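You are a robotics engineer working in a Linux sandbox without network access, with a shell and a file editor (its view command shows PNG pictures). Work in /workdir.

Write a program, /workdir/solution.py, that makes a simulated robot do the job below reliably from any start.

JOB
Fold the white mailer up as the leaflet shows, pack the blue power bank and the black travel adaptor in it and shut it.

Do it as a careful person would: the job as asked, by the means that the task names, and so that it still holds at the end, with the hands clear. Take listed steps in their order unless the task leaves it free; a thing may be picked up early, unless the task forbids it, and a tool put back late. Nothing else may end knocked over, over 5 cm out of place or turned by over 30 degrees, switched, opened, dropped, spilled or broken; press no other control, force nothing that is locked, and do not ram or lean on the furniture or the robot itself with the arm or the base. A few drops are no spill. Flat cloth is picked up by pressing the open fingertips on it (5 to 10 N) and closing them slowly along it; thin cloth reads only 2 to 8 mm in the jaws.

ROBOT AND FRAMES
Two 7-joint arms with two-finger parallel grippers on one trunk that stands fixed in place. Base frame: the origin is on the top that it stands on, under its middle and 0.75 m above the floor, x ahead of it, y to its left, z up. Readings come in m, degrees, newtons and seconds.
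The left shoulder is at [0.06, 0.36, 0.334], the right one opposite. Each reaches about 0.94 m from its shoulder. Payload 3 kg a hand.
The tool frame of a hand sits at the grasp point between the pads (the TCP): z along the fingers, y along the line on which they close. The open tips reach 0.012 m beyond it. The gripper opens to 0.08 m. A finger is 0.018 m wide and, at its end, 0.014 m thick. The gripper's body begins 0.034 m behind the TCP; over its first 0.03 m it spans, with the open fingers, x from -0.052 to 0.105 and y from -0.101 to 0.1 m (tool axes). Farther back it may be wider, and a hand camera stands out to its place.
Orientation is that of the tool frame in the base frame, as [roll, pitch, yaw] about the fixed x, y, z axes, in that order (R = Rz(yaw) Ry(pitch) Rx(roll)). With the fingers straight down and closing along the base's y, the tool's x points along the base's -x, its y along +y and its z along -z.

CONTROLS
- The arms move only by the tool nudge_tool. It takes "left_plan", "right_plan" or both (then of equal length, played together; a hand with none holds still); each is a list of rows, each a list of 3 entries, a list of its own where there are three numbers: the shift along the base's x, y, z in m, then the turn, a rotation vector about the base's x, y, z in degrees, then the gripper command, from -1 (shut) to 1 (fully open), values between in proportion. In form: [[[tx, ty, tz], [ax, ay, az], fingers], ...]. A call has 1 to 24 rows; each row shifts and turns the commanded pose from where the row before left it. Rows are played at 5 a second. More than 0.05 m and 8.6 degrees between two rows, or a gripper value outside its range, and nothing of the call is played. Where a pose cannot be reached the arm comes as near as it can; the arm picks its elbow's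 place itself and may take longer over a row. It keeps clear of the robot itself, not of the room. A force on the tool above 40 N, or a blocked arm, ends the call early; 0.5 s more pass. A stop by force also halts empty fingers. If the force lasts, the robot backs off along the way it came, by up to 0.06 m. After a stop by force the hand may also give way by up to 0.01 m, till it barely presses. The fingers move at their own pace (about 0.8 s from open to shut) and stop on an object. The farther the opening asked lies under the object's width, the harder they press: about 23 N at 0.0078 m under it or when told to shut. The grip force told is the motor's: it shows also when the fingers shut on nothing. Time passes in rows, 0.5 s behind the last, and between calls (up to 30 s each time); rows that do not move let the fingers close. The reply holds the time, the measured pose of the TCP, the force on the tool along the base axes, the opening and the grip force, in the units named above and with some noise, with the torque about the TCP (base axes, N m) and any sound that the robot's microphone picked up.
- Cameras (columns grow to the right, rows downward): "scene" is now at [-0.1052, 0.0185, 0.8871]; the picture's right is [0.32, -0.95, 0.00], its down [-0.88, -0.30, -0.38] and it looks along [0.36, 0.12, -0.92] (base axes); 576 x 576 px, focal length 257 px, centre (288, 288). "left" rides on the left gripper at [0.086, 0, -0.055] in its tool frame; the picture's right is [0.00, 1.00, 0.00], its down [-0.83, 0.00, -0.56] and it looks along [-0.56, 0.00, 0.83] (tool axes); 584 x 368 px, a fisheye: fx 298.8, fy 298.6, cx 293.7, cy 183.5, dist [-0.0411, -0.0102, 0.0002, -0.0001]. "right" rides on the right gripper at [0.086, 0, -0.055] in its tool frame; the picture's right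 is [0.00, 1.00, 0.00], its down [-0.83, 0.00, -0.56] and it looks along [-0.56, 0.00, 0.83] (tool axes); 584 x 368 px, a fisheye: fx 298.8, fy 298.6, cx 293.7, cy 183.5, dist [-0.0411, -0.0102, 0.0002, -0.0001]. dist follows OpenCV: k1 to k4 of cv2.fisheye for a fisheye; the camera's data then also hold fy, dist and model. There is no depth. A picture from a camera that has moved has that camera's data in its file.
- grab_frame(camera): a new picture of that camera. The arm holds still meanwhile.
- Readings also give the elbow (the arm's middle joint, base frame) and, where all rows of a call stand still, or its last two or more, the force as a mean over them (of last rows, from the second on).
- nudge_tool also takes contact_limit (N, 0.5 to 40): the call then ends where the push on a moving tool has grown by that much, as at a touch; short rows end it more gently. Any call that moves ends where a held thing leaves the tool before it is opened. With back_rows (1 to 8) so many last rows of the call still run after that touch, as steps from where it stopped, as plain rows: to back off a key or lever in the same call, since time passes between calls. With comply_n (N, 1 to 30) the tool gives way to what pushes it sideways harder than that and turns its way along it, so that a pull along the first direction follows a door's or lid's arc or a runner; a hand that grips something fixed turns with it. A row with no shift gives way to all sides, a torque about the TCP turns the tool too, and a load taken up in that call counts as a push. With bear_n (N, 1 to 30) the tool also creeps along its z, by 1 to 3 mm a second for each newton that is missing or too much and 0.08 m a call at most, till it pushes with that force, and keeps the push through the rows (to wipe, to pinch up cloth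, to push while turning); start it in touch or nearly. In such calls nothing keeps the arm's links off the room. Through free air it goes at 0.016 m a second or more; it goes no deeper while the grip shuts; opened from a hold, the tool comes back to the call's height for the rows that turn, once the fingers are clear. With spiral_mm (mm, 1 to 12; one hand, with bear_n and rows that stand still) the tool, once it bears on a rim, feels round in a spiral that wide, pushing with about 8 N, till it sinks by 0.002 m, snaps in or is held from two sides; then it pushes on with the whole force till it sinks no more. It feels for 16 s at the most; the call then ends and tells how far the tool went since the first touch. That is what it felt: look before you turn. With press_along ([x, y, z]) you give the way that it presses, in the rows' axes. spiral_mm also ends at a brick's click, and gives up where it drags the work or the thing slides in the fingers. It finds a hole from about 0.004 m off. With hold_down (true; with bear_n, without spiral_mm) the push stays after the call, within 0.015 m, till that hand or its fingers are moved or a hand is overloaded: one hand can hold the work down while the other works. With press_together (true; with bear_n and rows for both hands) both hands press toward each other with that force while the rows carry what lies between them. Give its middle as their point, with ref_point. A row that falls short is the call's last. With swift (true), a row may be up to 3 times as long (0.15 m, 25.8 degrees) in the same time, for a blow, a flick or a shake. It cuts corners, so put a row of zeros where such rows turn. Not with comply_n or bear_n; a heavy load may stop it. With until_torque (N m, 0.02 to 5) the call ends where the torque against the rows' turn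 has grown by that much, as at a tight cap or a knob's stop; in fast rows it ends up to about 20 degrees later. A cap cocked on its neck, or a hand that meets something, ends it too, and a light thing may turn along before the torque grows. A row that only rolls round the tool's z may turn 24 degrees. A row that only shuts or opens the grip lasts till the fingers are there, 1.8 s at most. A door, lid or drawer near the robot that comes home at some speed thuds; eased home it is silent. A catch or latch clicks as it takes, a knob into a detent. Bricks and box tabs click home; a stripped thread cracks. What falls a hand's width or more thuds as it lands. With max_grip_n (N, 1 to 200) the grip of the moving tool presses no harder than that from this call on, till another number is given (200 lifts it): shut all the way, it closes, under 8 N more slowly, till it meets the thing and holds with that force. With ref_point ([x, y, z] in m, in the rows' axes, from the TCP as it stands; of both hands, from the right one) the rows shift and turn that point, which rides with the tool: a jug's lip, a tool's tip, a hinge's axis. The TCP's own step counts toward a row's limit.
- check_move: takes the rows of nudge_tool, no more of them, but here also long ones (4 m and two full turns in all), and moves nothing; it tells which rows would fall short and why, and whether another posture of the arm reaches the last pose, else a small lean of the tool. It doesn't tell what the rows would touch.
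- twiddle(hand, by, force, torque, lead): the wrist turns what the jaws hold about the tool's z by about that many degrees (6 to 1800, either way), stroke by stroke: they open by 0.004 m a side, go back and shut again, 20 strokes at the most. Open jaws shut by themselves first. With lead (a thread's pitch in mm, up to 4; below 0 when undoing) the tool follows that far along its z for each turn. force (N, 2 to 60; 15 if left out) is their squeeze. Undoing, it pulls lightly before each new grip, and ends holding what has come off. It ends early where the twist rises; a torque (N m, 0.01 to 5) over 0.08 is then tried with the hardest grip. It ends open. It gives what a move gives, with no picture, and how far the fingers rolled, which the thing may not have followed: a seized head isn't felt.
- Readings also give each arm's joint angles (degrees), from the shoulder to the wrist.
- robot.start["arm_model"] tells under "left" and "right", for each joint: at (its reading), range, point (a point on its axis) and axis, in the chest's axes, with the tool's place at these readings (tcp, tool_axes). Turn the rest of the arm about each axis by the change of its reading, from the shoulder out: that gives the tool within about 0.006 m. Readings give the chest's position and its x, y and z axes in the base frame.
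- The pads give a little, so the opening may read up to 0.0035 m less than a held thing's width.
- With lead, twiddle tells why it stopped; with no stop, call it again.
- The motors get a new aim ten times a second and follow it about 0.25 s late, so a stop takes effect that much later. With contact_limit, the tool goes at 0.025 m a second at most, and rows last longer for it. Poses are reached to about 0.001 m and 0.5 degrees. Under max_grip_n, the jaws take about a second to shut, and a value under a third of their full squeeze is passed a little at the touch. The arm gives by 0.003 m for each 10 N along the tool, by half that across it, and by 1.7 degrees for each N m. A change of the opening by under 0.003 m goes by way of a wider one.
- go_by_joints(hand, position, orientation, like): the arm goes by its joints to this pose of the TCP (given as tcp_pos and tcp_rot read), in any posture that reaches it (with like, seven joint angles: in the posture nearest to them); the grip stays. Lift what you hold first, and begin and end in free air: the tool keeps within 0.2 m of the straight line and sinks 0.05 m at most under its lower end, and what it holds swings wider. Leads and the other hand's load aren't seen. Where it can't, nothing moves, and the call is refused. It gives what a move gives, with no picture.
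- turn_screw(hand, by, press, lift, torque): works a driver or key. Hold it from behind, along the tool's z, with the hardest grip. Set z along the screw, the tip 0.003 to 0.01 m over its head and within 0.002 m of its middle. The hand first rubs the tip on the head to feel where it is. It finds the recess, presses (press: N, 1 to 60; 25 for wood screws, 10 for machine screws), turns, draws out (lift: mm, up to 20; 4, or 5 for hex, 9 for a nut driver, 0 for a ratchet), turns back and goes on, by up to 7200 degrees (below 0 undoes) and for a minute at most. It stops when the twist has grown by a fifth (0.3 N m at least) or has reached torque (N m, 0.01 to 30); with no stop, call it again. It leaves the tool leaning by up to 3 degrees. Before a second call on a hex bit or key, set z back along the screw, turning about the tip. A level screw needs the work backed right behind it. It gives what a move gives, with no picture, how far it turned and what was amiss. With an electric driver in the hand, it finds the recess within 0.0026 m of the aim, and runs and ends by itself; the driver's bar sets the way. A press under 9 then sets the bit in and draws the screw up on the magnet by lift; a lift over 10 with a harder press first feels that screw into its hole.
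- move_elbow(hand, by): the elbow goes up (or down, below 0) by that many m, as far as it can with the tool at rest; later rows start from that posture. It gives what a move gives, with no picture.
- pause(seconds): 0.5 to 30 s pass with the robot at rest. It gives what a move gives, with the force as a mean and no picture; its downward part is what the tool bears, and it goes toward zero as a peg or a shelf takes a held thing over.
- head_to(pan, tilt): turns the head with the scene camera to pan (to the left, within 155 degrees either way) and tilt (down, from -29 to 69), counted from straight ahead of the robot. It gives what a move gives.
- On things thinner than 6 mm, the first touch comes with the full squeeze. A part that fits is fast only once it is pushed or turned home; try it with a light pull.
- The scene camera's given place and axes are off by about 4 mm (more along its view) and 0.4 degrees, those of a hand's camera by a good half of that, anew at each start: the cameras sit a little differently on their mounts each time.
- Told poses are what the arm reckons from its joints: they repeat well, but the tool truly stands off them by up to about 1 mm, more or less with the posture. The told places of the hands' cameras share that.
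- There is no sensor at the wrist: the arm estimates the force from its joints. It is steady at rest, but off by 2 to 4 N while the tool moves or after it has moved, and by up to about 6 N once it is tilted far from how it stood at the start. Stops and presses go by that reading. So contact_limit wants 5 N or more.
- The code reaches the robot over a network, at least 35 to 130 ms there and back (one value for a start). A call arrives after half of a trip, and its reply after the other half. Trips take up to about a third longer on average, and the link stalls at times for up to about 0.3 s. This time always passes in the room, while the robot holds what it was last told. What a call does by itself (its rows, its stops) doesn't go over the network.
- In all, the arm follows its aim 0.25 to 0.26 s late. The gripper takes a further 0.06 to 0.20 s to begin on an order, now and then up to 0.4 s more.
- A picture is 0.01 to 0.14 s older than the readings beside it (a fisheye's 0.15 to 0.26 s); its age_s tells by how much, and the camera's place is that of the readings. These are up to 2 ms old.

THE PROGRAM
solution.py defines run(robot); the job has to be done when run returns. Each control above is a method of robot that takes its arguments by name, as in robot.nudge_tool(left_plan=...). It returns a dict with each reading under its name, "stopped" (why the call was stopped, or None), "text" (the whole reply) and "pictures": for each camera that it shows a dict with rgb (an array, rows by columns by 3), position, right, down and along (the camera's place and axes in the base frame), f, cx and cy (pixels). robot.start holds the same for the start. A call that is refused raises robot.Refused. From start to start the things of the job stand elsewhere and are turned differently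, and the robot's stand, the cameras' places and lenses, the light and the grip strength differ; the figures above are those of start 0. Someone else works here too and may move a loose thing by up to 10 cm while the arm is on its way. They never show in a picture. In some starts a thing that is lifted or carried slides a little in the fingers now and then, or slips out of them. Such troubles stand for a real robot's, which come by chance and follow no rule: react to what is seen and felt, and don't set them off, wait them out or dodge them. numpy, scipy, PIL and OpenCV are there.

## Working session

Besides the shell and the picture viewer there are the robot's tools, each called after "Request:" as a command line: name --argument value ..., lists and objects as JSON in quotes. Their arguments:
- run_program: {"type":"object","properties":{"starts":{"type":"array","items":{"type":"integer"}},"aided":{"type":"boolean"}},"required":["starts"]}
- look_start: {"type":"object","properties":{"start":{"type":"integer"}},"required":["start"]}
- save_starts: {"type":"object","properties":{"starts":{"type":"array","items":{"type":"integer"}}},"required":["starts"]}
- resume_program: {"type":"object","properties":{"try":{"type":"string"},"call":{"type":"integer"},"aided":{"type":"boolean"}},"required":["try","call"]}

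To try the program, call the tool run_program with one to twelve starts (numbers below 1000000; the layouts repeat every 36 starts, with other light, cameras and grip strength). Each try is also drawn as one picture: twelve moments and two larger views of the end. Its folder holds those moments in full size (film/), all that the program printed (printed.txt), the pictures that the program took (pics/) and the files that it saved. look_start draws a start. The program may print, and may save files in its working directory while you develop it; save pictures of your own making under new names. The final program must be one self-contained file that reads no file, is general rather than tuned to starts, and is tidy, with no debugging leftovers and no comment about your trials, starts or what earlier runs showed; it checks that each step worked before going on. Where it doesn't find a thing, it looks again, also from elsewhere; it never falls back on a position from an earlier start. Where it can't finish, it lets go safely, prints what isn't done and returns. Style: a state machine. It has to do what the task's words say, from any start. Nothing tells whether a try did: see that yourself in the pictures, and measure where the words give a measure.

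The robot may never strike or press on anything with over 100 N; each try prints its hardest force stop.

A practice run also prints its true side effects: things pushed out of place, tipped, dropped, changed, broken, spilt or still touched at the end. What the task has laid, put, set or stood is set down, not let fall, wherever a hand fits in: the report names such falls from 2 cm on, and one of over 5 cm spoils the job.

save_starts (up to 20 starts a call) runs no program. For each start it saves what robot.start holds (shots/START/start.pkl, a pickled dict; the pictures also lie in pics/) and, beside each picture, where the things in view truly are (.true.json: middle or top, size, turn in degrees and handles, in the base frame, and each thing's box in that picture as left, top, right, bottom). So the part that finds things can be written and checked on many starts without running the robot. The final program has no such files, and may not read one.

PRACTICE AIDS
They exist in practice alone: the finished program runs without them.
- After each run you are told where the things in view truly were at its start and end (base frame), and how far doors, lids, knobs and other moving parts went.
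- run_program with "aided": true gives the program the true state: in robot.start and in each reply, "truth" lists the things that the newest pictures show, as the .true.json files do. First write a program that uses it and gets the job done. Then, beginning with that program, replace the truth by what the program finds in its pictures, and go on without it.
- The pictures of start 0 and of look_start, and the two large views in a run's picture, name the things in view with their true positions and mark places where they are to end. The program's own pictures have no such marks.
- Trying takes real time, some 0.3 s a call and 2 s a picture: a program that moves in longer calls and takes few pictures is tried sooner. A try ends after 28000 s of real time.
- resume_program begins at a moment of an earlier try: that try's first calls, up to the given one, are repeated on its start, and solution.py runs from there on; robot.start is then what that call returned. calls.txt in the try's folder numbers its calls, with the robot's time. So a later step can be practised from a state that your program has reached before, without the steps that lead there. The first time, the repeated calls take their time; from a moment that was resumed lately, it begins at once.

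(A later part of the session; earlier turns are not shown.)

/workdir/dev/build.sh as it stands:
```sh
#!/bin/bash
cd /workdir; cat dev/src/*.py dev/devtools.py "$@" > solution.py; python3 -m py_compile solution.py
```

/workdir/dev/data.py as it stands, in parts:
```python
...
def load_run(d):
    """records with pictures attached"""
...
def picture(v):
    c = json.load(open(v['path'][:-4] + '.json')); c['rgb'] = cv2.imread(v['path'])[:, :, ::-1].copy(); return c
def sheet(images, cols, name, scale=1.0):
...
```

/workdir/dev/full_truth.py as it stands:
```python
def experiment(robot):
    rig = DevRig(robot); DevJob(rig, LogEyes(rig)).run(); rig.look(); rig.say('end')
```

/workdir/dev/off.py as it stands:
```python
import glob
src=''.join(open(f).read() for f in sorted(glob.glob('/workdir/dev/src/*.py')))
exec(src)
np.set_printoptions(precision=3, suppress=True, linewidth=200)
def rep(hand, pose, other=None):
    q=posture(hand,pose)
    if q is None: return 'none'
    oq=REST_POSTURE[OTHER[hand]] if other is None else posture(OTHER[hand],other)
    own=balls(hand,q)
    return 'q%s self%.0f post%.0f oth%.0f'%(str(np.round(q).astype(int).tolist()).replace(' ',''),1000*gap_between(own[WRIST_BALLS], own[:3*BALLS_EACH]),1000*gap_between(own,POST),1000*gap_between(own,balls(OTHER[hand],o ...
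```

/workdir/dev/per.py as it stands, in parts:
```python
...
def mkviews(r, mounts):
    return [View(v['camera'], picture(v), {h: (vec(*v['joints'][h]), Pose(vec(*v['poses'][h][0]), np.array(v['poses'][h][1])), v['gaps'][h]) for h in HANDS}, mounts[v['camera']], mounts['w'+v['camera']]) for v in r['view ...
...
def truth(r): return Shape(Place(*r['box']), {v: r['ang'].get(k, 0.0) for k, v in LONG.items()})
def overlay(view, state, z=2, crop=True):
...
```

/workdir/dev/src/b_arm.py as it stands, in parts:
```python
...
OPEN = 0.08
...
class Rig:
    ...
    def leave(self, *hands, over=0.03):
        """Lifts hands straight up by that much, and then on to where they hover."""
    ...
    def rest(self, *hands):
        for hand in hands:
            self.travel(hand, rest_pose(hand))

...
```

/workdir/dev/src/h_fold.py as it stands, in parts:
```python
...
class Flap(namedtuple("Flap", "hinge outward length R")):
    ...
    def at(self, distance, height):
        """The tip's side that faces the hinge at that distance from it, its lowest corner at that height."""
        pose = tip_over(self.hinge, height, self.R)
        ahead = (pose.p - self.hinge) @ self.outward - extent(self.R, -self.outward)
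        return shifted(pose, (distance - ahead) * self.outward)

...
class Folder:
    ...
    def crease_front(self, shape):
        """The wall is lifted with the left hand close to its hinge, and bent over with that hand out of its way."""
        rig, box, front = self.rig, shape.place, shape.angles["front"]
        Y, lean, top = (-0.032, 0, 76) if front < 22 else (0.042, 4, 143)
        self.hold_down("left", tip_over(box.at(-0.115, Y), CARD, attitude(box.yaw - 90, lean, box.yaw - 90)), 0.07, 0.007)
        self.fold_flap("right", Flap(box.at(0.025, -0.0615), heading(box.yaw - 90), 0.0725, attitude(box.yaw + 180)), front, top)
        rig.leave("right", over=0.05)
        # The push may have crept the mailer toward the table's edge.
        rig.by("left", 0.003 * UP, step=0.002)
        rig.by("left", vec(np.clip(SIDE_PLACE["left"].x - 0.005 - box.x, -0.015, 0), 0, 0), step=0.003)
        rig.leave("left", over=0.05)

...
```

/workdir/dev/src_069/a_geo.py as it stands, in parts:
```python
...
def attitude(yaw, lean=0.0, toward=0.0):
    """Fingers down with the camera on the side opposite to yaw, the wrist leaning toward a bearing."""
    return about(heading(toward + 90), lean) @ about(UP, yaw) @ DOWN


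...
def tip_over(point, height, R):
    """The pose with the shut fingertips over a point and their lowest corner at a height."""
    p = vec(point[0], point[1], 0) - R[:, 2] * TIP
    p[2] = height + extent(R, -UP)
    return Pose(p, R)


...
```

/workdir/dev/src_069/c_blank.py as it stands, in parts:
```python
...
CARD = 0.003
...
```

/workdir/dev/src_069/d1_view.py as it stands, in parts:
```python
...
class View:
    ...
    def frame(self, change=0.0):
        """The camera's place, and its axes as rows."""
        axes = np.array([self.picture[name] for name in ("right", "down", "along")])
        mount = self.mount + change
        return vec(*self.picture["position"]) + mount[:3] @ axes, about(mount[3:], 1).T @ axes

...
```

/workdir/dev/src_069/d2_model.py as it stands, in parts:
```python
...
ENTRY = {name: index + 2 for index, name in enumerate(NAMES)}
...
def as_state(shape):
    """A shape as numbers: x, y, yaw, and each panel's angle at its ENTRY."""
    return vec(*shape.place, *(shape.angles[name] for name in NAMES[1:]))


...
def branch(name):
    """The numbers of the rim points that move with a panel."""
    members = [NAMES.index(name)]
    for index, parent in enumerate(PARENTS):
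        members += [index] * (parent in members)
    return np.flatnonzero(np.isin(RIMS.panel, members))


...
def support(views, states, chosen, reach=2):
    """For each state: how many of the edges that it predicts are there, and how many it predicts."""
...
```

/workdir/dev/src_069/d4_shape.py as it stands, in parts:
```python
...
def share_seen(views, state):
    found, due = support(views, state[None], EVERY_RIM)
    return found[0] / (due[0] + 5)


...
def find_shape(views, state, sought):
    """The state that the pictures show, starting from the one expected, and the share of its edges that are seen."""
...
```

```bash
cd /workdir; python3 - <<'E'
s=open('dev/src/h_fold.py').read()
s=s.replace('''tip_over(box.at(-0.115, Y), CARD, attitude(box.yaw - 90, lean, box.yaw - 90)), 0.07, 0.007)''','''tip_over(box.at(-0.121, Y), CARD, attitude(box.yaw - 90, lean, box.yaw - 90)), OPEN, 0.007)''')
s=s.replace('''        rig.leave("right", over=0.05)
        # The push''','''        rig.leave("right", over=0.05)
        rig.rest("right")
        # The push''')
open('dev/src/h_fold.py','w').write(s)
E
dev/build.sh dev/full_truth.py; python3 dev/mock.py -0.008 | grep -A3 front | head; cat dev/res.py; python3 dev/res.py 068_start3 724 LogEyes
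```

```text
front t=48 -0.006 0.143
front2 t=37 0.0 0.166
   UNREACHABLE earsleft left [0.3297 0.0033 0.0619]
   UNREACHABLE earsleft left [0.3297 0.0033 0.0619]
earsleft t=56 0.073 0.109
"""res.py RUN CALL EYES [STATE] [STOPSTATE]: builds a solution that resumes there"""
import sys, pickle, zlib, base64, os
run, n, eyes = sys.argv[1], int(sys.argv[2]), sys.argv[3]
S = pickle.load(open('/workdir/runs/%s/snaps.pkl' % run, 'rb'))
k = max(k for k in S if k <= n)
state = sys.argv[4] if len(sys.argv) > 4 and sys.argv[4] != '-' else S[k]['state']; stop = sys.argv[5] if len(sys.argv) > 5 else None
open('/workdir/tmp/resume.py', 'w').write('''
def experiment(robot):
    if robot.start['time_s'] < 5:
        rig = DevRig(robot); DevJob(rig, LogEyes(rig)).run(); rig.look(); rig.say('end'); return
    rig = DevRig(robot); eyes = %s(rig); restore(rig, eyes, %r, %d); job = DevJob(rig, eyes)
    if %r: setattr(job, %r, lambda: 'done')
    job.run(%r); rig.look(); rig.say('end')
''' % (eyes, base64.b64encode(zlib.compress(pickle.dumps(S[k]))), n, stop, stop, state))
os.system('/workdir/dev/build.sh /workdir/tmp/resume.py'); print(k, state)
724 lid
```

Request:
resume_program --try "068_start3" --call 724 --aided true

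```text
start 3: the program ran to its end; ended at 1594 s after 228 calls; force stops 0; side effects: none; picture: runs/071_start3/film.png
truly, at the start (base frame, m): white mailer middle [0.175, 0.109, 0.002], turned 135.0 degrees; blue power bank middle [0.232, 0.538, 0.011], turned 89.0 degrees; white mailer inside top [0.172, 0.106, 0.003], turned 135.0 degrees; black travel adaptor middle [0.078, -0.22, 0.013], turned -169.0 degrees; yellow long-sleeved t-shirt middle [0.565, 0.044, 0.024], its own corners (two of the hem, then the upper outer ends) [[0.627, 0.084, 0.009], [0.631, 0.043, 0.006], [0.601, -0.035, 0.008], [0.488, 0.052, 0.006]], the middle of its top edge [0.589, -0.039, 0.006], 18% lying open; laundry tray middle [0.56, 0.19, 0.02], turned -90.0 degrees; white mailer left front ear middle [0.326, 0.094, 0.002], turned to -0.0 degrees (shut 90.0, open 0.0); red t-shirt middle [0.552, 0.34, 0.023], its own corners (two of the hem, then the upper outer ends) [[0.636, 0.308, 0.007], [0.553, 0.295, 0.026], [0.521, 0.387, 0.006], [0.629, 0.224, 0.006]], the middle of its top edge [0.461, 0.346, 0.008], 25% lying open; white mailer left inner wall middle [0.323, -0.039, 0.002], turned to 0.0 degrees (shut 90.0, open 0.0); white mailer left wall top middle [0.295, -0.011, 0.002], turned to 0.0 degrees (shut 90.0, open 0.0); white mailer left outer wall middle [0.267, 0.017, 0.002], turned to 0.0 degrees (shut 90.0, open 0.0)
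truly, at the end (base frame, m): white mailer middle [0.27, -0.003, 0.002], turned -91.0 degrees; folded teal t-shirt middle [0.305, -0.398, 0.031], turned -89.0 degrees; red t-shirt middle [0.553, 0.338, 0.023], its own corners (two of the hem, then the upper outer ends) [[0.636, 0.306, 0.007], [0.553, 0.293, 0.026], [0.522, 0.385, 0.006], [0.63, 0.222, 0.006]], the middle of its top edge [0.461, 0.344, 0.008], 25% lying open; folded teal t-shirt middle [0.313, -0.394, 0.01], turned -91.0 degrees; laundry tray middle [0.561, 0.187, 0.02], turned -90.0 degrees; white mailer right wall top middle [0.268, -0.093, 0.075], turned to 80.8 degrees (shut 90.0, open 0.0); white mailer left wall top middle [0.272, 0.087, 0.075], turned to 80.4 degrees (shut 90.0, open 0.0); white mailer right back ear middle [0.304, -0.094, 0.038], turned to 89.5 degrees (shut 90.0, open 0.0); white mailer left back ear middle [0.307, 0.087, 0.038], turned to 89.5 degrees (shut 90.0, open 0.0); white mailer right outer wall middle [0.268, -0.096, 0.038], turned to 89.7 degrees (shut 90.0, open 0.0); white mailer right lid wing middle [0.274, -0.085, 0.045], turned to 89.2 degrees (shut 90.0, open 0.0); white mailer left outer wall middle [0.272, 0.091, 0.038], turned to 89.7 degrees (shut 90.0, open 0.0); white mailer right inner wall middle [0.269, -0.089, 0.04], turned to 98.6 degrees (shut 90.0, open 0.0); white mailer left inner wall middle [0.272, 0.083, 0.04], turned to 99.0 degrees (shut 90.0, open 0.0); yellow long-sleeved t-shirt middle [0.566, 0.043, 0.024], its own corners (two of the hem, then the upper outer ends) [[0.628, 0.082, 0.009], [0.632, 0.042, 0.006], [0.602, -0.036, 0.008], [0.489, 0.051, 0.006]], the middle of its top edge [0.59, -0.04, 0.006], 18% lying open; mailer leaflet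 middle [0.481, 0.743, 0.133], turned -88.0 degrees
truly, parts that move: white mailer left front ear turns from 90 (shut) to 0 (open) degrees: -0 at the start, -0 to 89.6 on the way, 89.6 at the end; white mailer left inner wall turns from 90 (shut) to 0 (open) degrees: 0 at the start, 0 to 99.1 on the way, 99 at the end; white mailer left wall top turns from 90 (shut) to 0 (open) degrees: 0 at the start, 0 to 80.4 on the way, 80.4 at the end; white mailer left outer wall turns from 90 (shut) to 0 (open) degrees: 0 at the start, 0 to 89.7 on the way, 89.7 at the end; white mailer right lid wing turns from 90 (shut) to 0 (open) degrees: 86.6 at the start, 86.5 to 89.2 on the way, 89.2 at the end; white mailer left lid wing turns from 90 (shut) to 0 (open) degrees: 86.7 at the start, 86.7 to 89.2 on the way, 89.2 at the end; white mailer right wall top turns from 90 (shut) to 0 (open) degrees: 80.7 at the start, 80.7 to 80.8 on the way, 80.8 at the end; white mailer right back ear turns from 90 (shut) to 0 (open) degrees: 89.5 at the start, 89.5 to 89.5 on the way, 89.5 at the end
Not done: shutting the lid.
```

```bash
cd /workdir; cat runs/071_start3/log.txt | cut -c1-200 | sed 's/ l[a-z]*=[0-9-]*//g; s/ r[a-z]*=[0-9-]*//g' | head -150
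```

```text
== lid [724] t=1243
[731] SHAPE3 0.93 err 1.0,0.9,0.1  t=1246 | box 280,-3,-90 B=87 F=89 L=-80 T=58
[736]       . t=1255 | r [490,-3,76] F[1,-1,0] g0 | box 280,-3,-90 B=87 L=-80 T=58
[738]       . t=1262 | r [290,-3,139] F[1,0,1] g0 | box 277,-3,-91 B=87 F=89 L=53 T=60
[739]       . t=1263 | r [288,-3,130] F[0,-1,2] g0 | box 277,-3,-91 B=87 F=89 L=60 T=59
[740]       . t=1264 | r [284,-3,121] F[0,0,1] g0 | box 277,-3,-91 B=87 F=89 L=66 T=59
[741]       . t=1265 | r [280,-3,111] F[0,-1,1] g0 | box 277,-3,-91 B=87 F=89 L=74 T=59
[742]       . t=1266 | r [277,-3,101] F[1,-1,2] g0 | box 277,-3,-91 B=87 F=89 L=83 T=59
[744]       . t=1272 | r [323,-3,173] F[1,-1,-1] g0 | box 277,-3,-91 B=87 L=29 T=59
[745]       . t=1274 | r [338,-3,243] F[0,-1,-1] g0 | box 277,-3,-91 B=87 L=29 T=59
[745]   raise_lid t=1274 | box 277,-3,-91 B=87 L=29 T=59
== lid [745] t=1274
[752] SHAPE3 0.88 err 0.5,0.5,-0.1  t=1281 | box 277,-3,-91 B=87 F=89 L=29 T=59
[755]       . t=1289 | l [393,185,124] F[0,2,1] g50 | box 277,-3,-91 B=87 L=29 T=59
[759]       . t=1293 | r [274,-3,249] F[0,0,0] g44 | box 277,-3,-91 B=87 F=89 L=29 T=59
[760]       . t=1295 | r [274,-3,188] F[0,-2,0] g44 | box 277,-3,-91 B=87 F=89 L=30 T=73
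[761]       . t=1297 | r [245,-3,168] F[0,-1,0] g44 | box 277,-3,-91 B=87 F=89 L=46 T=61
[762]       . t=1300 | l [370,-5,74] F[-1,2,1] g50 | box 277,-3,-91 B=87 F=89 L=46 T=61
[763]       . t=1302 | l [355,-4,74] F[2,1,1] g50 | box 274,-3,-91 B=87 F=89 L=45 T=62
[764]       . t=1303 | l [355,-4,73] F[2,0,2] g50 | r [250,-2,164] F[-2,-1,1] g44 | box 274,-3,-91 B=87 F=89 L=44 T=72
[765]       . t=1304 | l [355,-4,73] F[2,0,1] g50 | r [253,-2,158] F[-2,-1,2] g49 | box 274,-3,-91 B=87 F=89 L=45 T=81
[766]       . t=1305 | l [355,-4,73] F[2,1,1] g50 | r [257,-2,150] F[-3,0,2] g52 | box 274,-3,-91 B=87 F=89 L=46 T=93
[767]       . t=1306 | l [355,-4,73] F[2,2,1] g50 | r [262,-2,144] F[-4,1,1] g52 | box 274,-3,-91 B=87 F=89 L=48 T=105
[768]       . t=1306 | l [355,-4,73] F[2,1,0] g50 | r [262,-2,133] F[-4,0,2] g52 | box 274,-3,-91 B=87 F=89 L=52 T=112
[769]       . t=1308 | l [355,-4,73] F[2,1,0] g50 | r [263,-2,128] F[-3,0,2] g52 | box 274,-3,-91 B=87 F=89 L=55 T=117
[770]       . t=1308 | l [355,-4,73] F[2,2,0] g50 | r [260,-2,124] F[-3,-1,6] g52 | box 274,-3,-91 B=87 F=89 L=58 T=116
[771]       . t=1309 | l [355,-4,73] F[3,2,0] g50 | r [257,-2,118] F[-4,-2,7] g52 | box 274,-3,-91 B=87 F=89 L=64 T=116
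[772]       . t=1310 | l [355,-4,73] F[3,2,0] g50 | r [254,-2,114] F[-2,-1,3] g59 | box 274,-3,-91 B=87 F=89 L=68 T=103
[774]       . t=1315 | r [248,-2,112] F[2,-1,1] g67 | box 272,-3,-91 B=87 F=89 L=70 T=100
[775]       . t=1316 | r [244,-2,109] F[2,-1,2] g73 | box 272,-3,-91 B=87 F=89 L=72 T=100
[776]       . t=1317 | r [238,-2,106] F[2,-2,1] g80 | box 270,-3,-91 B=87 F=89 L=75 T=99
[777]       . t=1318 | r [236,-2,97] F[2,-2,2] g80 | box 270,-3,-91 B=87 F=89 L=84 T=94
[778]       . t=1319 | r [235,-2,91] F[1,-2,2] g80 | box 270,-3,-91 B=87 F=89 L=90 T=89
[779]       . t=1320 | r [235,-2,86] F[0,-1,4] g80 | box 270,-3,-91 B=87 F=89 L=95 T=84
[782]       . t=1327 | l [408,185,200] F[-1,1,1] g50 | r [235,-2,200] F[1,0,0] g80 | box 270,-3,-91 B=87 F=89 L=95 T=84
[782]   tuck_lid t=1327 | box 270,-3,-91 B=87 F=89 L=95 T=84
== lid [782] t=1327
[789] SHAPE3 0.86 err 1.3,0.6,0.4 L-9 T+10 t=1334 | box 270,-3,-91 B=87 F=89 L=95 T=84
[794] SHAPE4 0.79 err 1.2,0.6,0.3 L-9 T+10 t=1342 | box 270,-3,-91 B=87 F=89 L=95 T=84
[799] confirm False PERR t=1351 | box 270,-3,-91 B=87 F=89 L=95 T=84
[803]   press_lid t=1361 | box 270,-3,-91 B=87 F=89 L=95 T=84
== lid [803] t=1361
[810] SHAPE3 0.86 err 1.2,0.9,0.3 L-9 T+10 t=1367 | box 270,-3,-91 B=87 F=89 L=95 T=84
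[815] SHAPE4 0.79 err 1.1,0.6,0.3 L-9 T+10 t=1375 | box 270,-3,-91 B=87 F=89 L=95 T=84
[824]   press_lid t=1394 | box 270,-3,-91 B=87 F=89 L=95 T=84
== lid [824] t=1394
[831] SHAPE3 0.87 err 1.0,0.7,0.3 L-9 T+11 t=1400 | box 270,-3,-91 B=87 F=89 L=95 T=84
[836] SHAPE4 0.80 err 0.9,0.7,0.2 L-9 T+10 t=1407 | box 270,-3,-91 B=87 F=89 L=95 T=84
[845]   press_lid t=1426 | box 270,-3,-91 B=87 F=89 L=95 T=84
== lid [845] t=1426
[852] SHAPE3 0.87 err 0.9,0.9,0.3 L-9 T+10 t=1432 | box 270,-3,-91 B=87 F=89 L=95 T=84
[857] SHAPE4 0.78 err 0.9,0.9,0.3 L-10 T+10 t=1440 | box 270,-3,-91 B=87 F=89 L=95 T=84
[866]   press_lid t=1459 | box 270,-3,-91 B=87 F=89 L=95 T=84
== lid [866] t=1459
[873] SHAPE3 0.86 err 1.2,0.9,0.5 L-9 T+10 t=1466 | box 270,-3,-91 B=87 F=89 L=95 T=84
[878] SHAPE4 0.78 err 1.1,0.7,0.3 L-9 T+10 t=1473 | box 270,-3,-91 B=87 F=89 L=95 T=84
[887]   press_lid t=1492 | box 270,-3,-91 B=87 F=89 L=95 T=84
== lid [887] t=1492
[894] SHAPE3 0.86 err 0.8,0.9,0.3 L-9 T+10 t=1498 | box 270,-3,-91 B=87 F=89 L=95 T=84
[899] SHAPE4 0.81 err 0.7,0.7,0.2 L-8 T+10 t=1506 | box 270,-3,-91 B=87 F=89 L=95 T=84
[908]   press_lid t=1525 | box 270,-3,-91 B=87 F=89 L=95 T=84
== lid [908] t=1525
[915] SHAPE3 0.87 err 0.9,0.8,0.2 L-9 T+10 t=1531 | box 270,-3,-91 B=87 F=89 L=95 T=84
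[920] SHAPE4 0.79 err 0.8,0.8,0.2 L-10 T+10 t=1539 | box 270,-3,-91 B=87 F=89 L=95 T=84
[929]   press_lid t=1558 | box 270,-3,-91 B=87 F=89 L=95 T=84
== lid [929] t=1558
[936] SHAPE3 0.85 err 0.6,0.8,0.3 L-9 T+10 t=1564 | box 270,-3,-91 B=87 F=89 L=95 T=84
[941] SHAPE4 0.78 err 0.6,0.8,0.3 L-9 T+10 t=1572 | box 270,-3,-91 B=87 F=89 L=95 T=84
[950]   press_lid t=1591 | box 270,-3,-91 B=87 F=89 L=95 T=84
[952] end t=1593 | l [420,360,260] F[2,0,2] g80 | r [421,-360,260] F[1,-1,0] g0 | box 270,-3,-91
```

View /workdir/runs/071_start3/film.png

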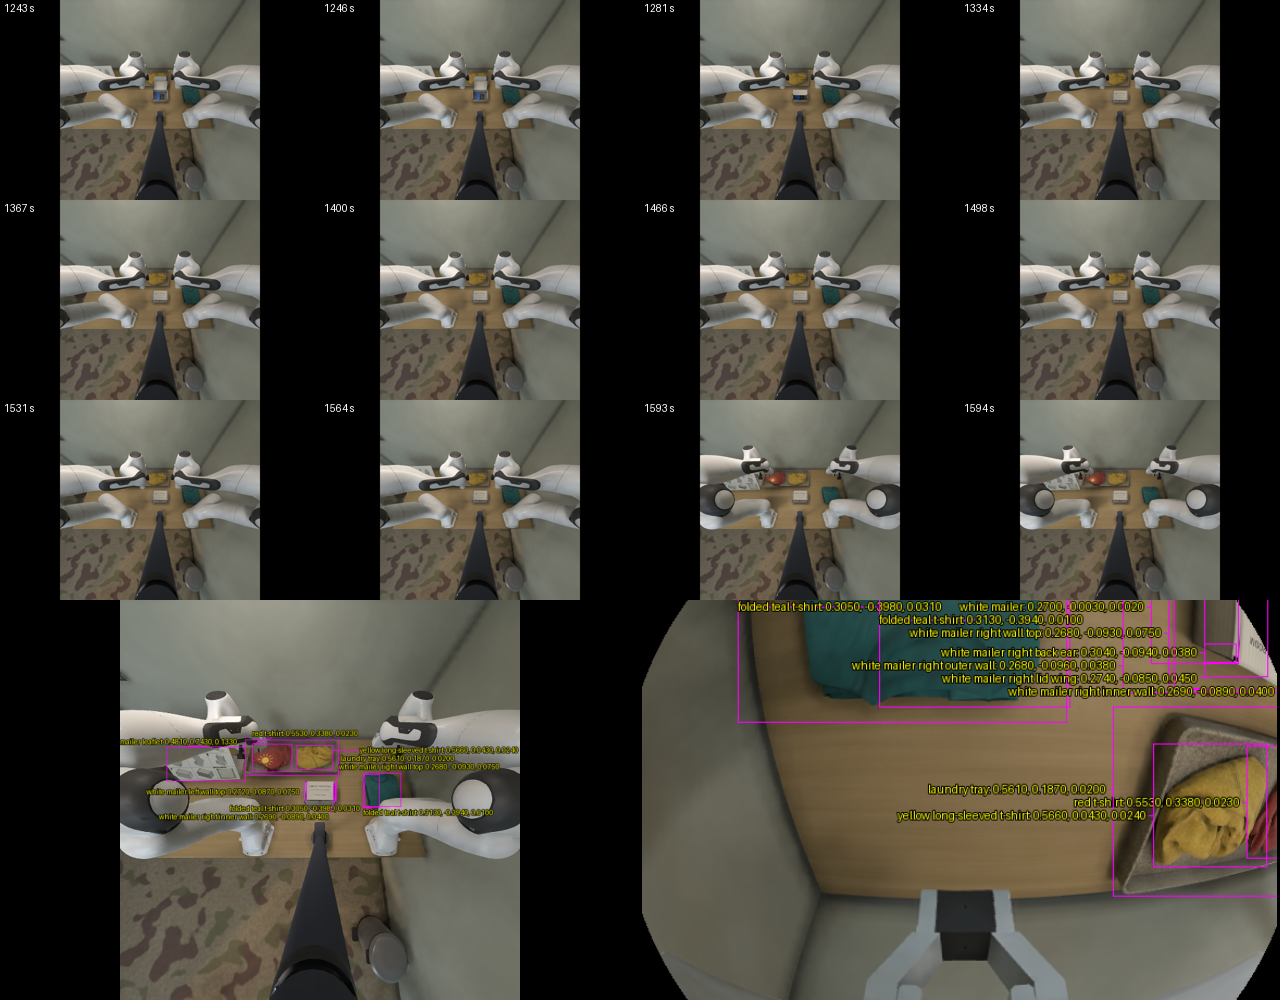

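```bash
cd /workdir; cat dev/per.py dev/data.py dev/tshape.py dev/tconf.py
```

```text
exec(open('/workdir/dev/off.py').read()); exec(open('/workdir/dev/data.py').read())
LONG={'F':'front','B':'back','L':'lid','T':'tuck','lfe':'left front ear','rfe':'right front ear','lbe':'left back ear','rbe':'right back ear','lo':'left outer','lt':'left top','li':'left inner','ro':'right outer','rt':'right top','ri':'right inner','lw':'left wing','rw':'right wing'}
SHORT={v:k for k,v in LONG.items()}
import time
def mkviews(r, mounts):
    return [View(v['camera'], picture(v), {h: (vec(*v['joints'][h]), Pose(vec(*v['poses'][h][0]), np.array(v['poses'][h][1])), v['gaps'][h]) for h in HANDS}, mounts[v['camera']], mounts['w'+v['camera']]) for v in r['views']]
def newmounts(): return {**{c: np.zeros(6) for c in ('scene', 'left', 'right')}, **{'w'+c: np.zeros(3) for c in ('scene', 'left', 'right')}}
def truth(r): return Shape(Place(*r['box']), {v: r['ang'].get(k, 0.0) for k, v in LONG.items()})
def overlay(view, state, z=2, crop=True):
    im = np.array(view.picture['rgb']).copy(); im = (im * (0.55 + 0.45 * view.clear[..., None])).astype(np.uint8)
    im = cv2.resize(im, None, fx=z, fy=z, interpolation=cv2.INTER_CUBIC)
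    px, ac, sh = (p[0] for p in rim_pixels(view, panel_frames(state[None]), np.arange(len(RIMS.panel))))
    st = edge_strength(view, px, ac, 2).max(-1)
    for p, a, s, t in zip(px, ac, sh, st):
        if s:
            q = (p + 0.5) * z - 0.5; cv2.line(im, tuple(np.round(q).astype(int)), tuple(np.round(q + 2 * a).astype(int)), (0, 200, 0) if t > 0.5 else (255, 0, 0), 1)
    if crop:
        lo = np.clip((px.min(0) - 12) * z, 0, None).astype(int); hi = ((px.max(0) + 12) * z).astype(int); im = im[lo[1]:hi[1], lo[0]:hi[0]]
    return im

def setwood(V):
    for c in ('scene','left','right'):
        W=[v for v in V if v.camera==c]; W[0].wood[:]=wood_colour(W)
import pickle, glob, json, os, cv2, numpy as np
def load_run(d):
    """records with pictures attached"""
    R = pickle.load(open(d + '/records.pkl', 'rb')); by = {}
    cache = '/workdir/tmp/sums_' + os.path.basename(d) + '.pkl'
    if os.path.exists(cache): by = pickle.load(open(cache, 'rb'))
    else:
        for p in glob.glob(d + '/pics/*.png'): by[int(cv2.imread(p).astype(np.int64).sum())] = p
        pickle.dump(by, open(cache, 'wb'))
    for r in R:
        for v in r['views']: v['path'] = by.get(v['sum'])
    return R
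def picture(v):
    c = json.load(open(v['path'][:-4] + '.json')); c['rgb'] = cv2.imread(v['path'])[:, :, ::-1].copy(); return c
def sheet(images, cols, name, scale=1.0):
    h = max(i.shape[0] for i in images); w = max(i.shape[1] for i in images); rows = -(-len(images) // cols)
    out = np.zeros((rows * h, cols * w, 3), np.uint8)
    for k, i in enumerate(images):
        if i.ndim == 2: i = np.dstack([i] * 3)
        out[k // cols * h:k // cols * h + i.shape[0], k % cols * w:k % cols * w + i.shape[1]] = np.clip(i, 0, 255)
    if scale != 1: out = cv2.resize(out, None, fx=scale, fy=scale, interpolation=cv2.INTER_AREA if scale < 1 else cv2.INTER_CUBIC)
    cv2.imwrite('/workdir/tmp/' + name + '.png', out[:, :, ::-1])
exec(open('/workdir/dev/per.py').read())
import sys
def fmt(d): return ' '.join('%s%+.0f'%(SHORT[n],x) for n,x in zip(NAMES[1:],d[3:]) if abs(x)>3.5)
def go(run, verbose=True):
    R=load_run('runs/'+run); M=newmounts(); st=None; out=[]
    for r in R:
        if 'mounts' in r: M=r['mounts']
        elif r['kind']=='room': setwood(mkviews(r,M))
        elif r['kind']=='mounts': refine(mkviews(r,M),as_state(truth(r)),(9,6,4,3,2),cameras=CAMERAS)
        if r['kind']!='shape': continue
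        T=as_state(truth(r))
        if st is None: st=as_state(Shape(Place(0,0,0),FLAT))
        st[:3]=r['before'][:3] if 'before' in r else r['expected']
        V=mkviews(r,M); t0=time.time(); loose=NAMES[1:]
        if r['state'] in ('left_side','pack','lid'): loose=[n for n in loose if n not in of('right',LOCKED)]
        if r['state'] in ('pack','lid'): loose=[n for n in loose if n not in of('left',LOCKED)]
        if len(V)==2:
            loose=of(V[1].camera,SIDE_PARTS); st[[ENTRY['front'],ENTRY['back']]]=87
        st,sh=find_shape(V,st,loose); d=st-T; d[2]=wrap(d[2])
        print(r['n'],(r['state'] or '')[:7],len(V),'%.2f/%.2f'%(sh,share_seen(V,T)),'%.1f,%.1f,%.1f'%(1000*d[0],1000*d[1],d[2]),fmt(d),'%.1fs'%(time.time()-t0),flush=True)
        if r['state'] in ('pack','lid'): print('     ',{k.name[:4]:round(v,3) for k,v in find_packed(V,as_shape(st).place).items()}, {k[:4]:np.round(turned(vec(*t['centre'][:2])-T[:2],-T[2]),3).tolist() for k,t in r['things'].items()})
        out.append((r['n'],st.copy()))
    pickle.dump(out,open('/workdir/tmp/est_'+run+'.pkl','wb'))
for run in sys.argv[1:]: print('#',run); go(run)
exec(open('/workdir/dev/per.py').read())
import sys
for run in sys.argv[1:]:
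    R=load_run('runs/'+run); M=newmounts(); rng=np.random.default_rng(0)
    for r in R:
        if 'mounts' in r: M=r['mounts']
        if r['kind']!='confirm': continue
        V=mkviews(r,M); T=as_state(truth(r)); o=[]
        for d in (0,0.01,0.03,0.08):
            st=T.copy(); st[:2]+=d*slope(rng.uniform(0,360))+rng.normal(0,0.0007,2); st[3:]+=rng.normal(0,1.5,len(st)-3)*(np.abs(st[3:])>5)
            f0,d0=support(V,st[None],EVERY_RIM,3)
            near_=refine(V,st,(5,3,2)); fit=refine(V,search_place(V,st,0.1,5),(5,3,2)); f,du=support(V,np.array([near_,fit]),EVERY_RIM)
            o.append('%3.0f/%3.0f %2.0fmm;%3.0f/%3.0f %2.0fmm'%(f[0],du[0],1000*np.linalg.norm((near_-st)[:2]),f[1],du[1],1000*np.linalg.norm((fit-st)[:2])))
        print(r['n'],r['state'][:7],' | '.join(o))
```

```bash
cd /workdir; cat > tmp/p1.py <<'E'
exec(open('/workdir/dev/per.py').read())
ims=[]
for run in ['071_start3','069_start39']:
    R=[r for r in load_run('runs/'+run) if r['kind']=='shape' and len(r['views'])==4]
    r=R[0]; V=mkviews(r,r['mounts']); T=as_state(truth(r))
    est,sh=find_shape(V,r['before'],['lid'])
    print(run, np.round(T[3:]), np.round(est[3:]-T[3:]), share_seen(V,T), sh)
    for st in (T,est):
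        for v in V[1:]:
            im=overlay(v,st,3); ims.append(cv2.resize(im,None,fx=min(1,520/im.shape[1]),fy=min(1,520/im.shape[1]))[:420])
sheet(ims,3,'a')
E
python3 tmp/p1.py
```

```text
071_start3 [89. 87. 95. 84. 89. 90. 90. 90. 80. 99. 89. 90. 90. 90. 81. 99.] [ 0. -0. -9. 10. -0.  0.  0.  0. -0.  0. -0.  0.  0.  0. -1.  0.] 0.7632131570711475 0.7927968915560833
069_start39 [ 89.  91.  91.  88.  89.  90.  90.  90.  80. 100.  89.  90.  90.  90.  79. 100.] [-0. -4. -6.  6. -0.  0.  0.  0.  0. -0. -0.  0.  0.  0.  1. -1.] 0.8256323620698373 0.7761862445618009
```

View /workdir/tmp/a.png

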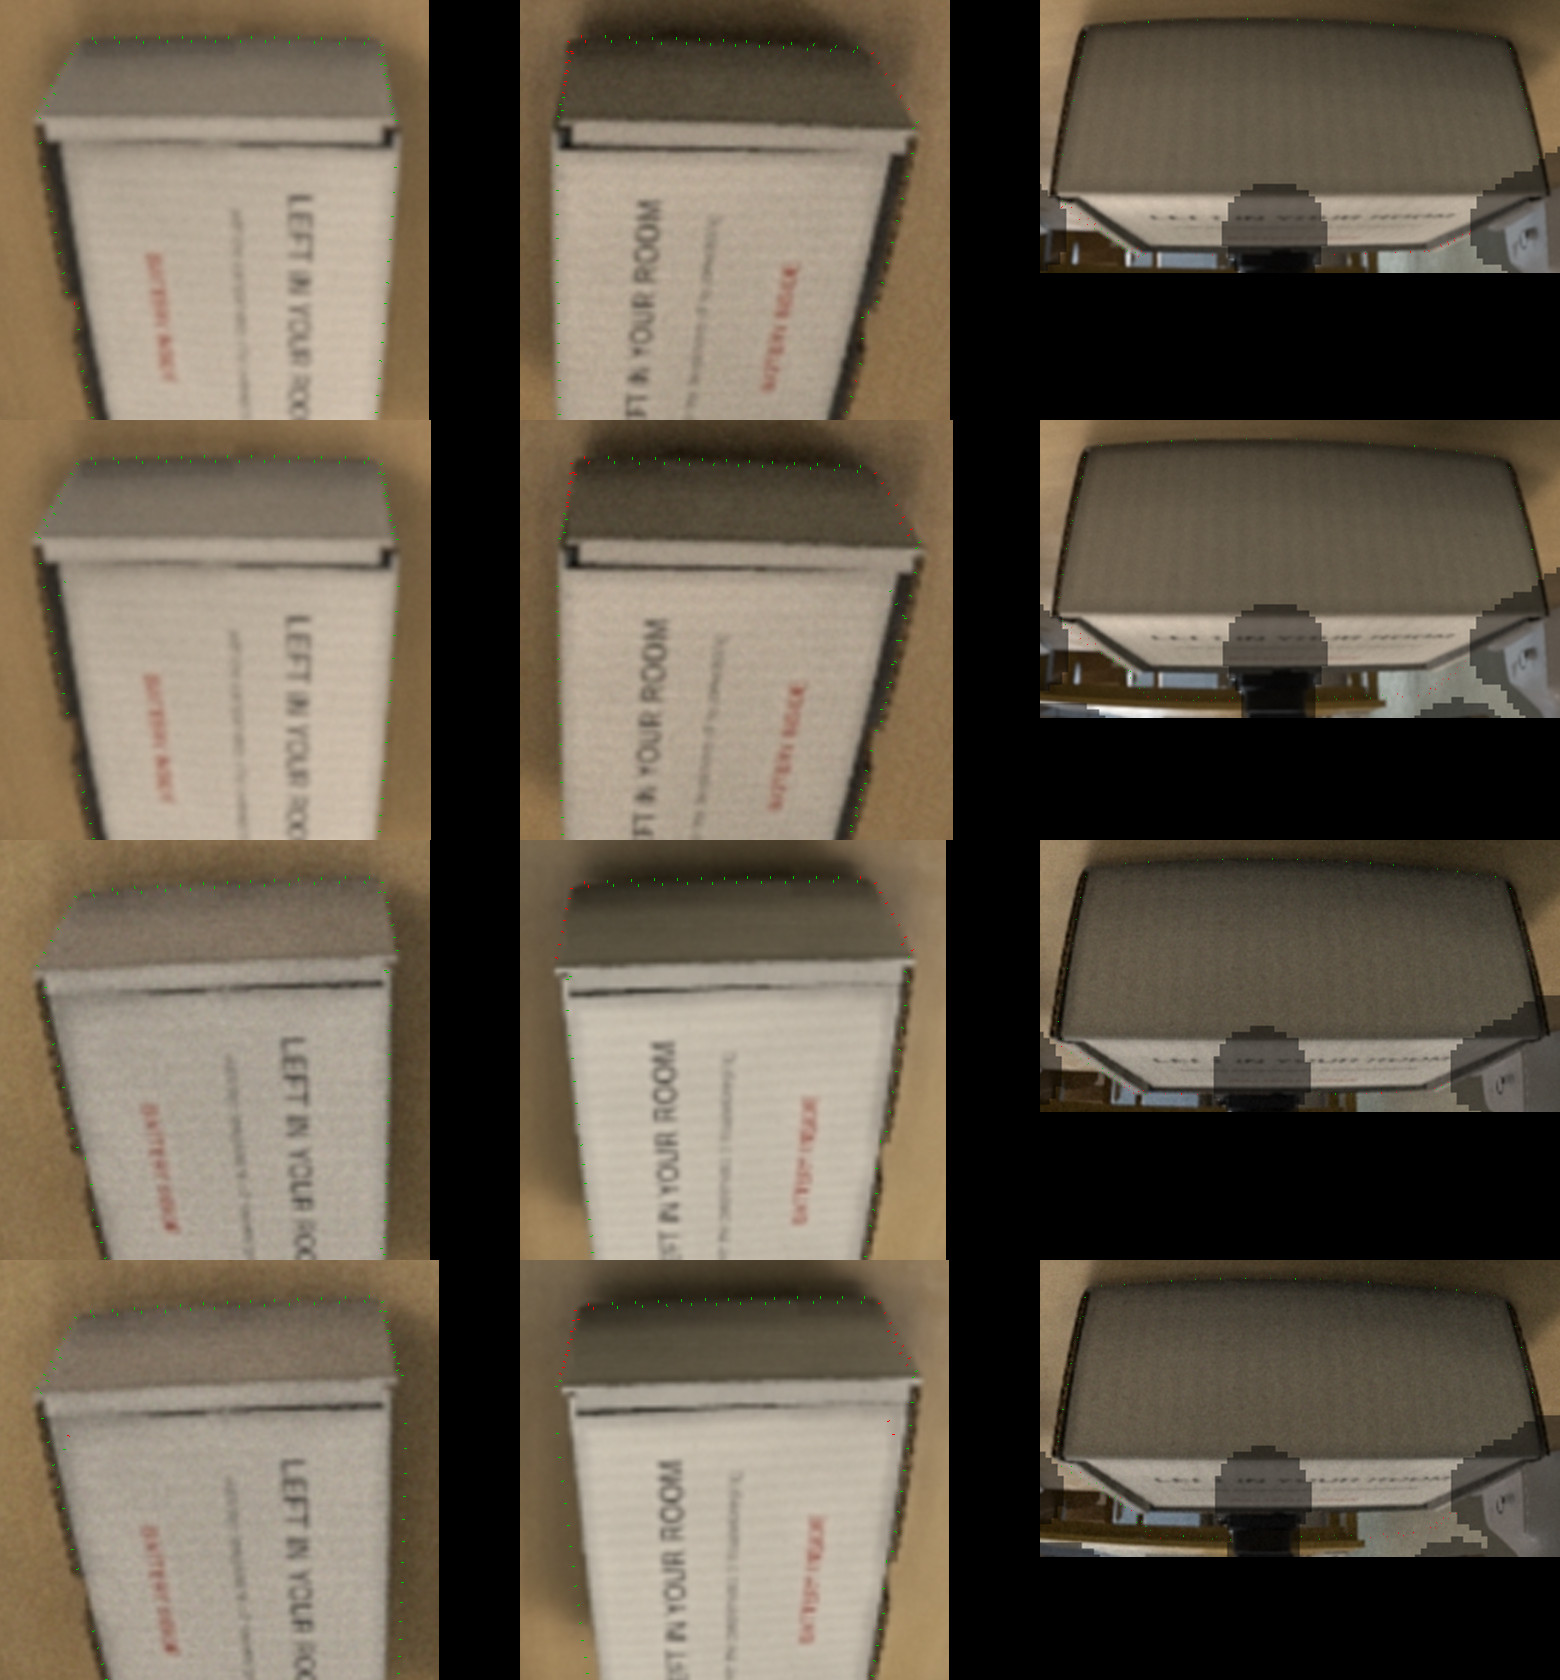

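```bash
cd /workdir; cat > tmp/p2.py <<'E'
exec(open('/workdir/dev/per.py').read())
ims=[]
for run in ['071_start3']+['069_start%d'%k for k in (37,39,45,62,63,65)]:
    R=[r for r in load_run('runs/'+run) if r['kind']=='shape' and len(r['views'])==4]
    for r in R[:1]:
        V=mkviews(r,r['mounts']); T=as_state(truth(r)); st=r['before'].copy()
        A=np.arange(150,186,3); S=np.tile(st,(len(A),1)); S[:,ENTRY['lid']]=A-st[ENTRY['back']]; S[:,ENTRY['tuck']]=86+0.9*(182-A)
        print(run, T[ENTRY['lid']]+T[ENTRY['back']], st[ENTRY['lid']]+st[ENTRY['back']], V[3].frame()[0])
        for vs in (V[3:],V[:3]):
            f,d=support(vs,S,branch('lid'),3); print('   ',' '.join('%d:%.0f/%.0f'%x for x in zip(A,f,d)))
        ims.append(V[3].picture['rgb'])
sheet(ims,3,'a')
E
python3 tmp/p2.py
```

```text
071_start3 182.2 172.72936163915767 [0.481 0.017 0.116]
    150:9/38 153:9/38 156:9/38 159:10/36 162:9/37 165:16/39 168:13/47 171:21/53 174:31/49 177:16/40 180:0/0 183:0/0
    150:71/113 153:69/111 156:73/112 159:74/112 162:77/110 165:84/110 168:92/108 171:99/104 174:61/62 177:42/42 180:40/40 183:40/40
069_start37 182.2 172.30826742149964 [0.473 0.015 0.112]
    150:6/36 153:18/38 156:10/40 159:9/42 162:9/44 165:14/55 168:19/56 171:18/54 174:37/52 177:35/41 180:0/0 183:0/0
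    150:72/115 153:67/112 156:71/112 159:73/112 162:77/111 165:83/110 168:92/108 171:97/104 174:62/62 177:42/42 180:40/40 183:40/40
069_start39 182.2 168.74998423261357 [0.49  0.026 0.115]
    150:6/33 153:8/35 156:9/36 159:10/35 162:13/35 165:15/37 168:16/49 171:18/50 174:28/47 177:20/36 180:0/0 183:0/0
    150:57/102 153:57/101 156:60/101 159:73/111 162:76/109 165:83/110 168:88/107 171:76/90 174:51/62 177:33/42 180:33/40 183:33/40
069_start45 182.2 172.37574355065618 [0.486 0.019 0.113]
    150:4/37 153:7/38 156:4/40 159:8/39 162:9/40 165:12/44 168:16/55 171:20/52 174:23/51 177:21/41 180:0/0 183:0/0
    150:69/114 153:70/112 156:74/112 159:77/112 162:81/111 165:87/110 168:93/108 171:96/104 174:56/62 177:37/42 180:37/40 183:37/40
069_start62 182.2 171.6189995722084 [0.481 0.017 0.115]
    150:5/34 153:4/36 156:5/37 159:5/38 162:5/38 165:8/43 168:19/54 171:23/54 174:38/53 177:25/40 180:0/0 183:0/0
    150:75/115 153:73/112 156:75/112 159:78/112 162:82/110 165:88/110 168:95/108 171:100/104 174:62/62 177:42/42 180:40/40 183:40/40
069_start63 182.2 171.97731543149501 [0.487 0.019 0.116]
    150:11/38 153:9/37 156:9/38 159:10/39 162:10/38 165:18/39 168:17/46 171:18/54 174:29/49 177:19/40 180:0/0 183:0/0
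    150:74/114 153:70/112 156:73/112 159:74/112 162:78/110 165:84/110 168:94/108 171:98/104 174:61/62 177:42/42 180:40/40 183:40/40
069_start65 182.2 168.24476926384136 [0.496 0.024 0.116]
    150:4/33 153:4/34 156:5/34 159:5/35 162:6/33 165:6/36 168:15/50 171:14/49 174:25/46 177:17/36 180:0/0 183:0/0
    150:44/93 153:54/100 156:59/101 159:62/100 162:76/109 165:82/110 168:75/94 171:76/89 174:52/62 177:34/42 180:34/40 183:34/40
```

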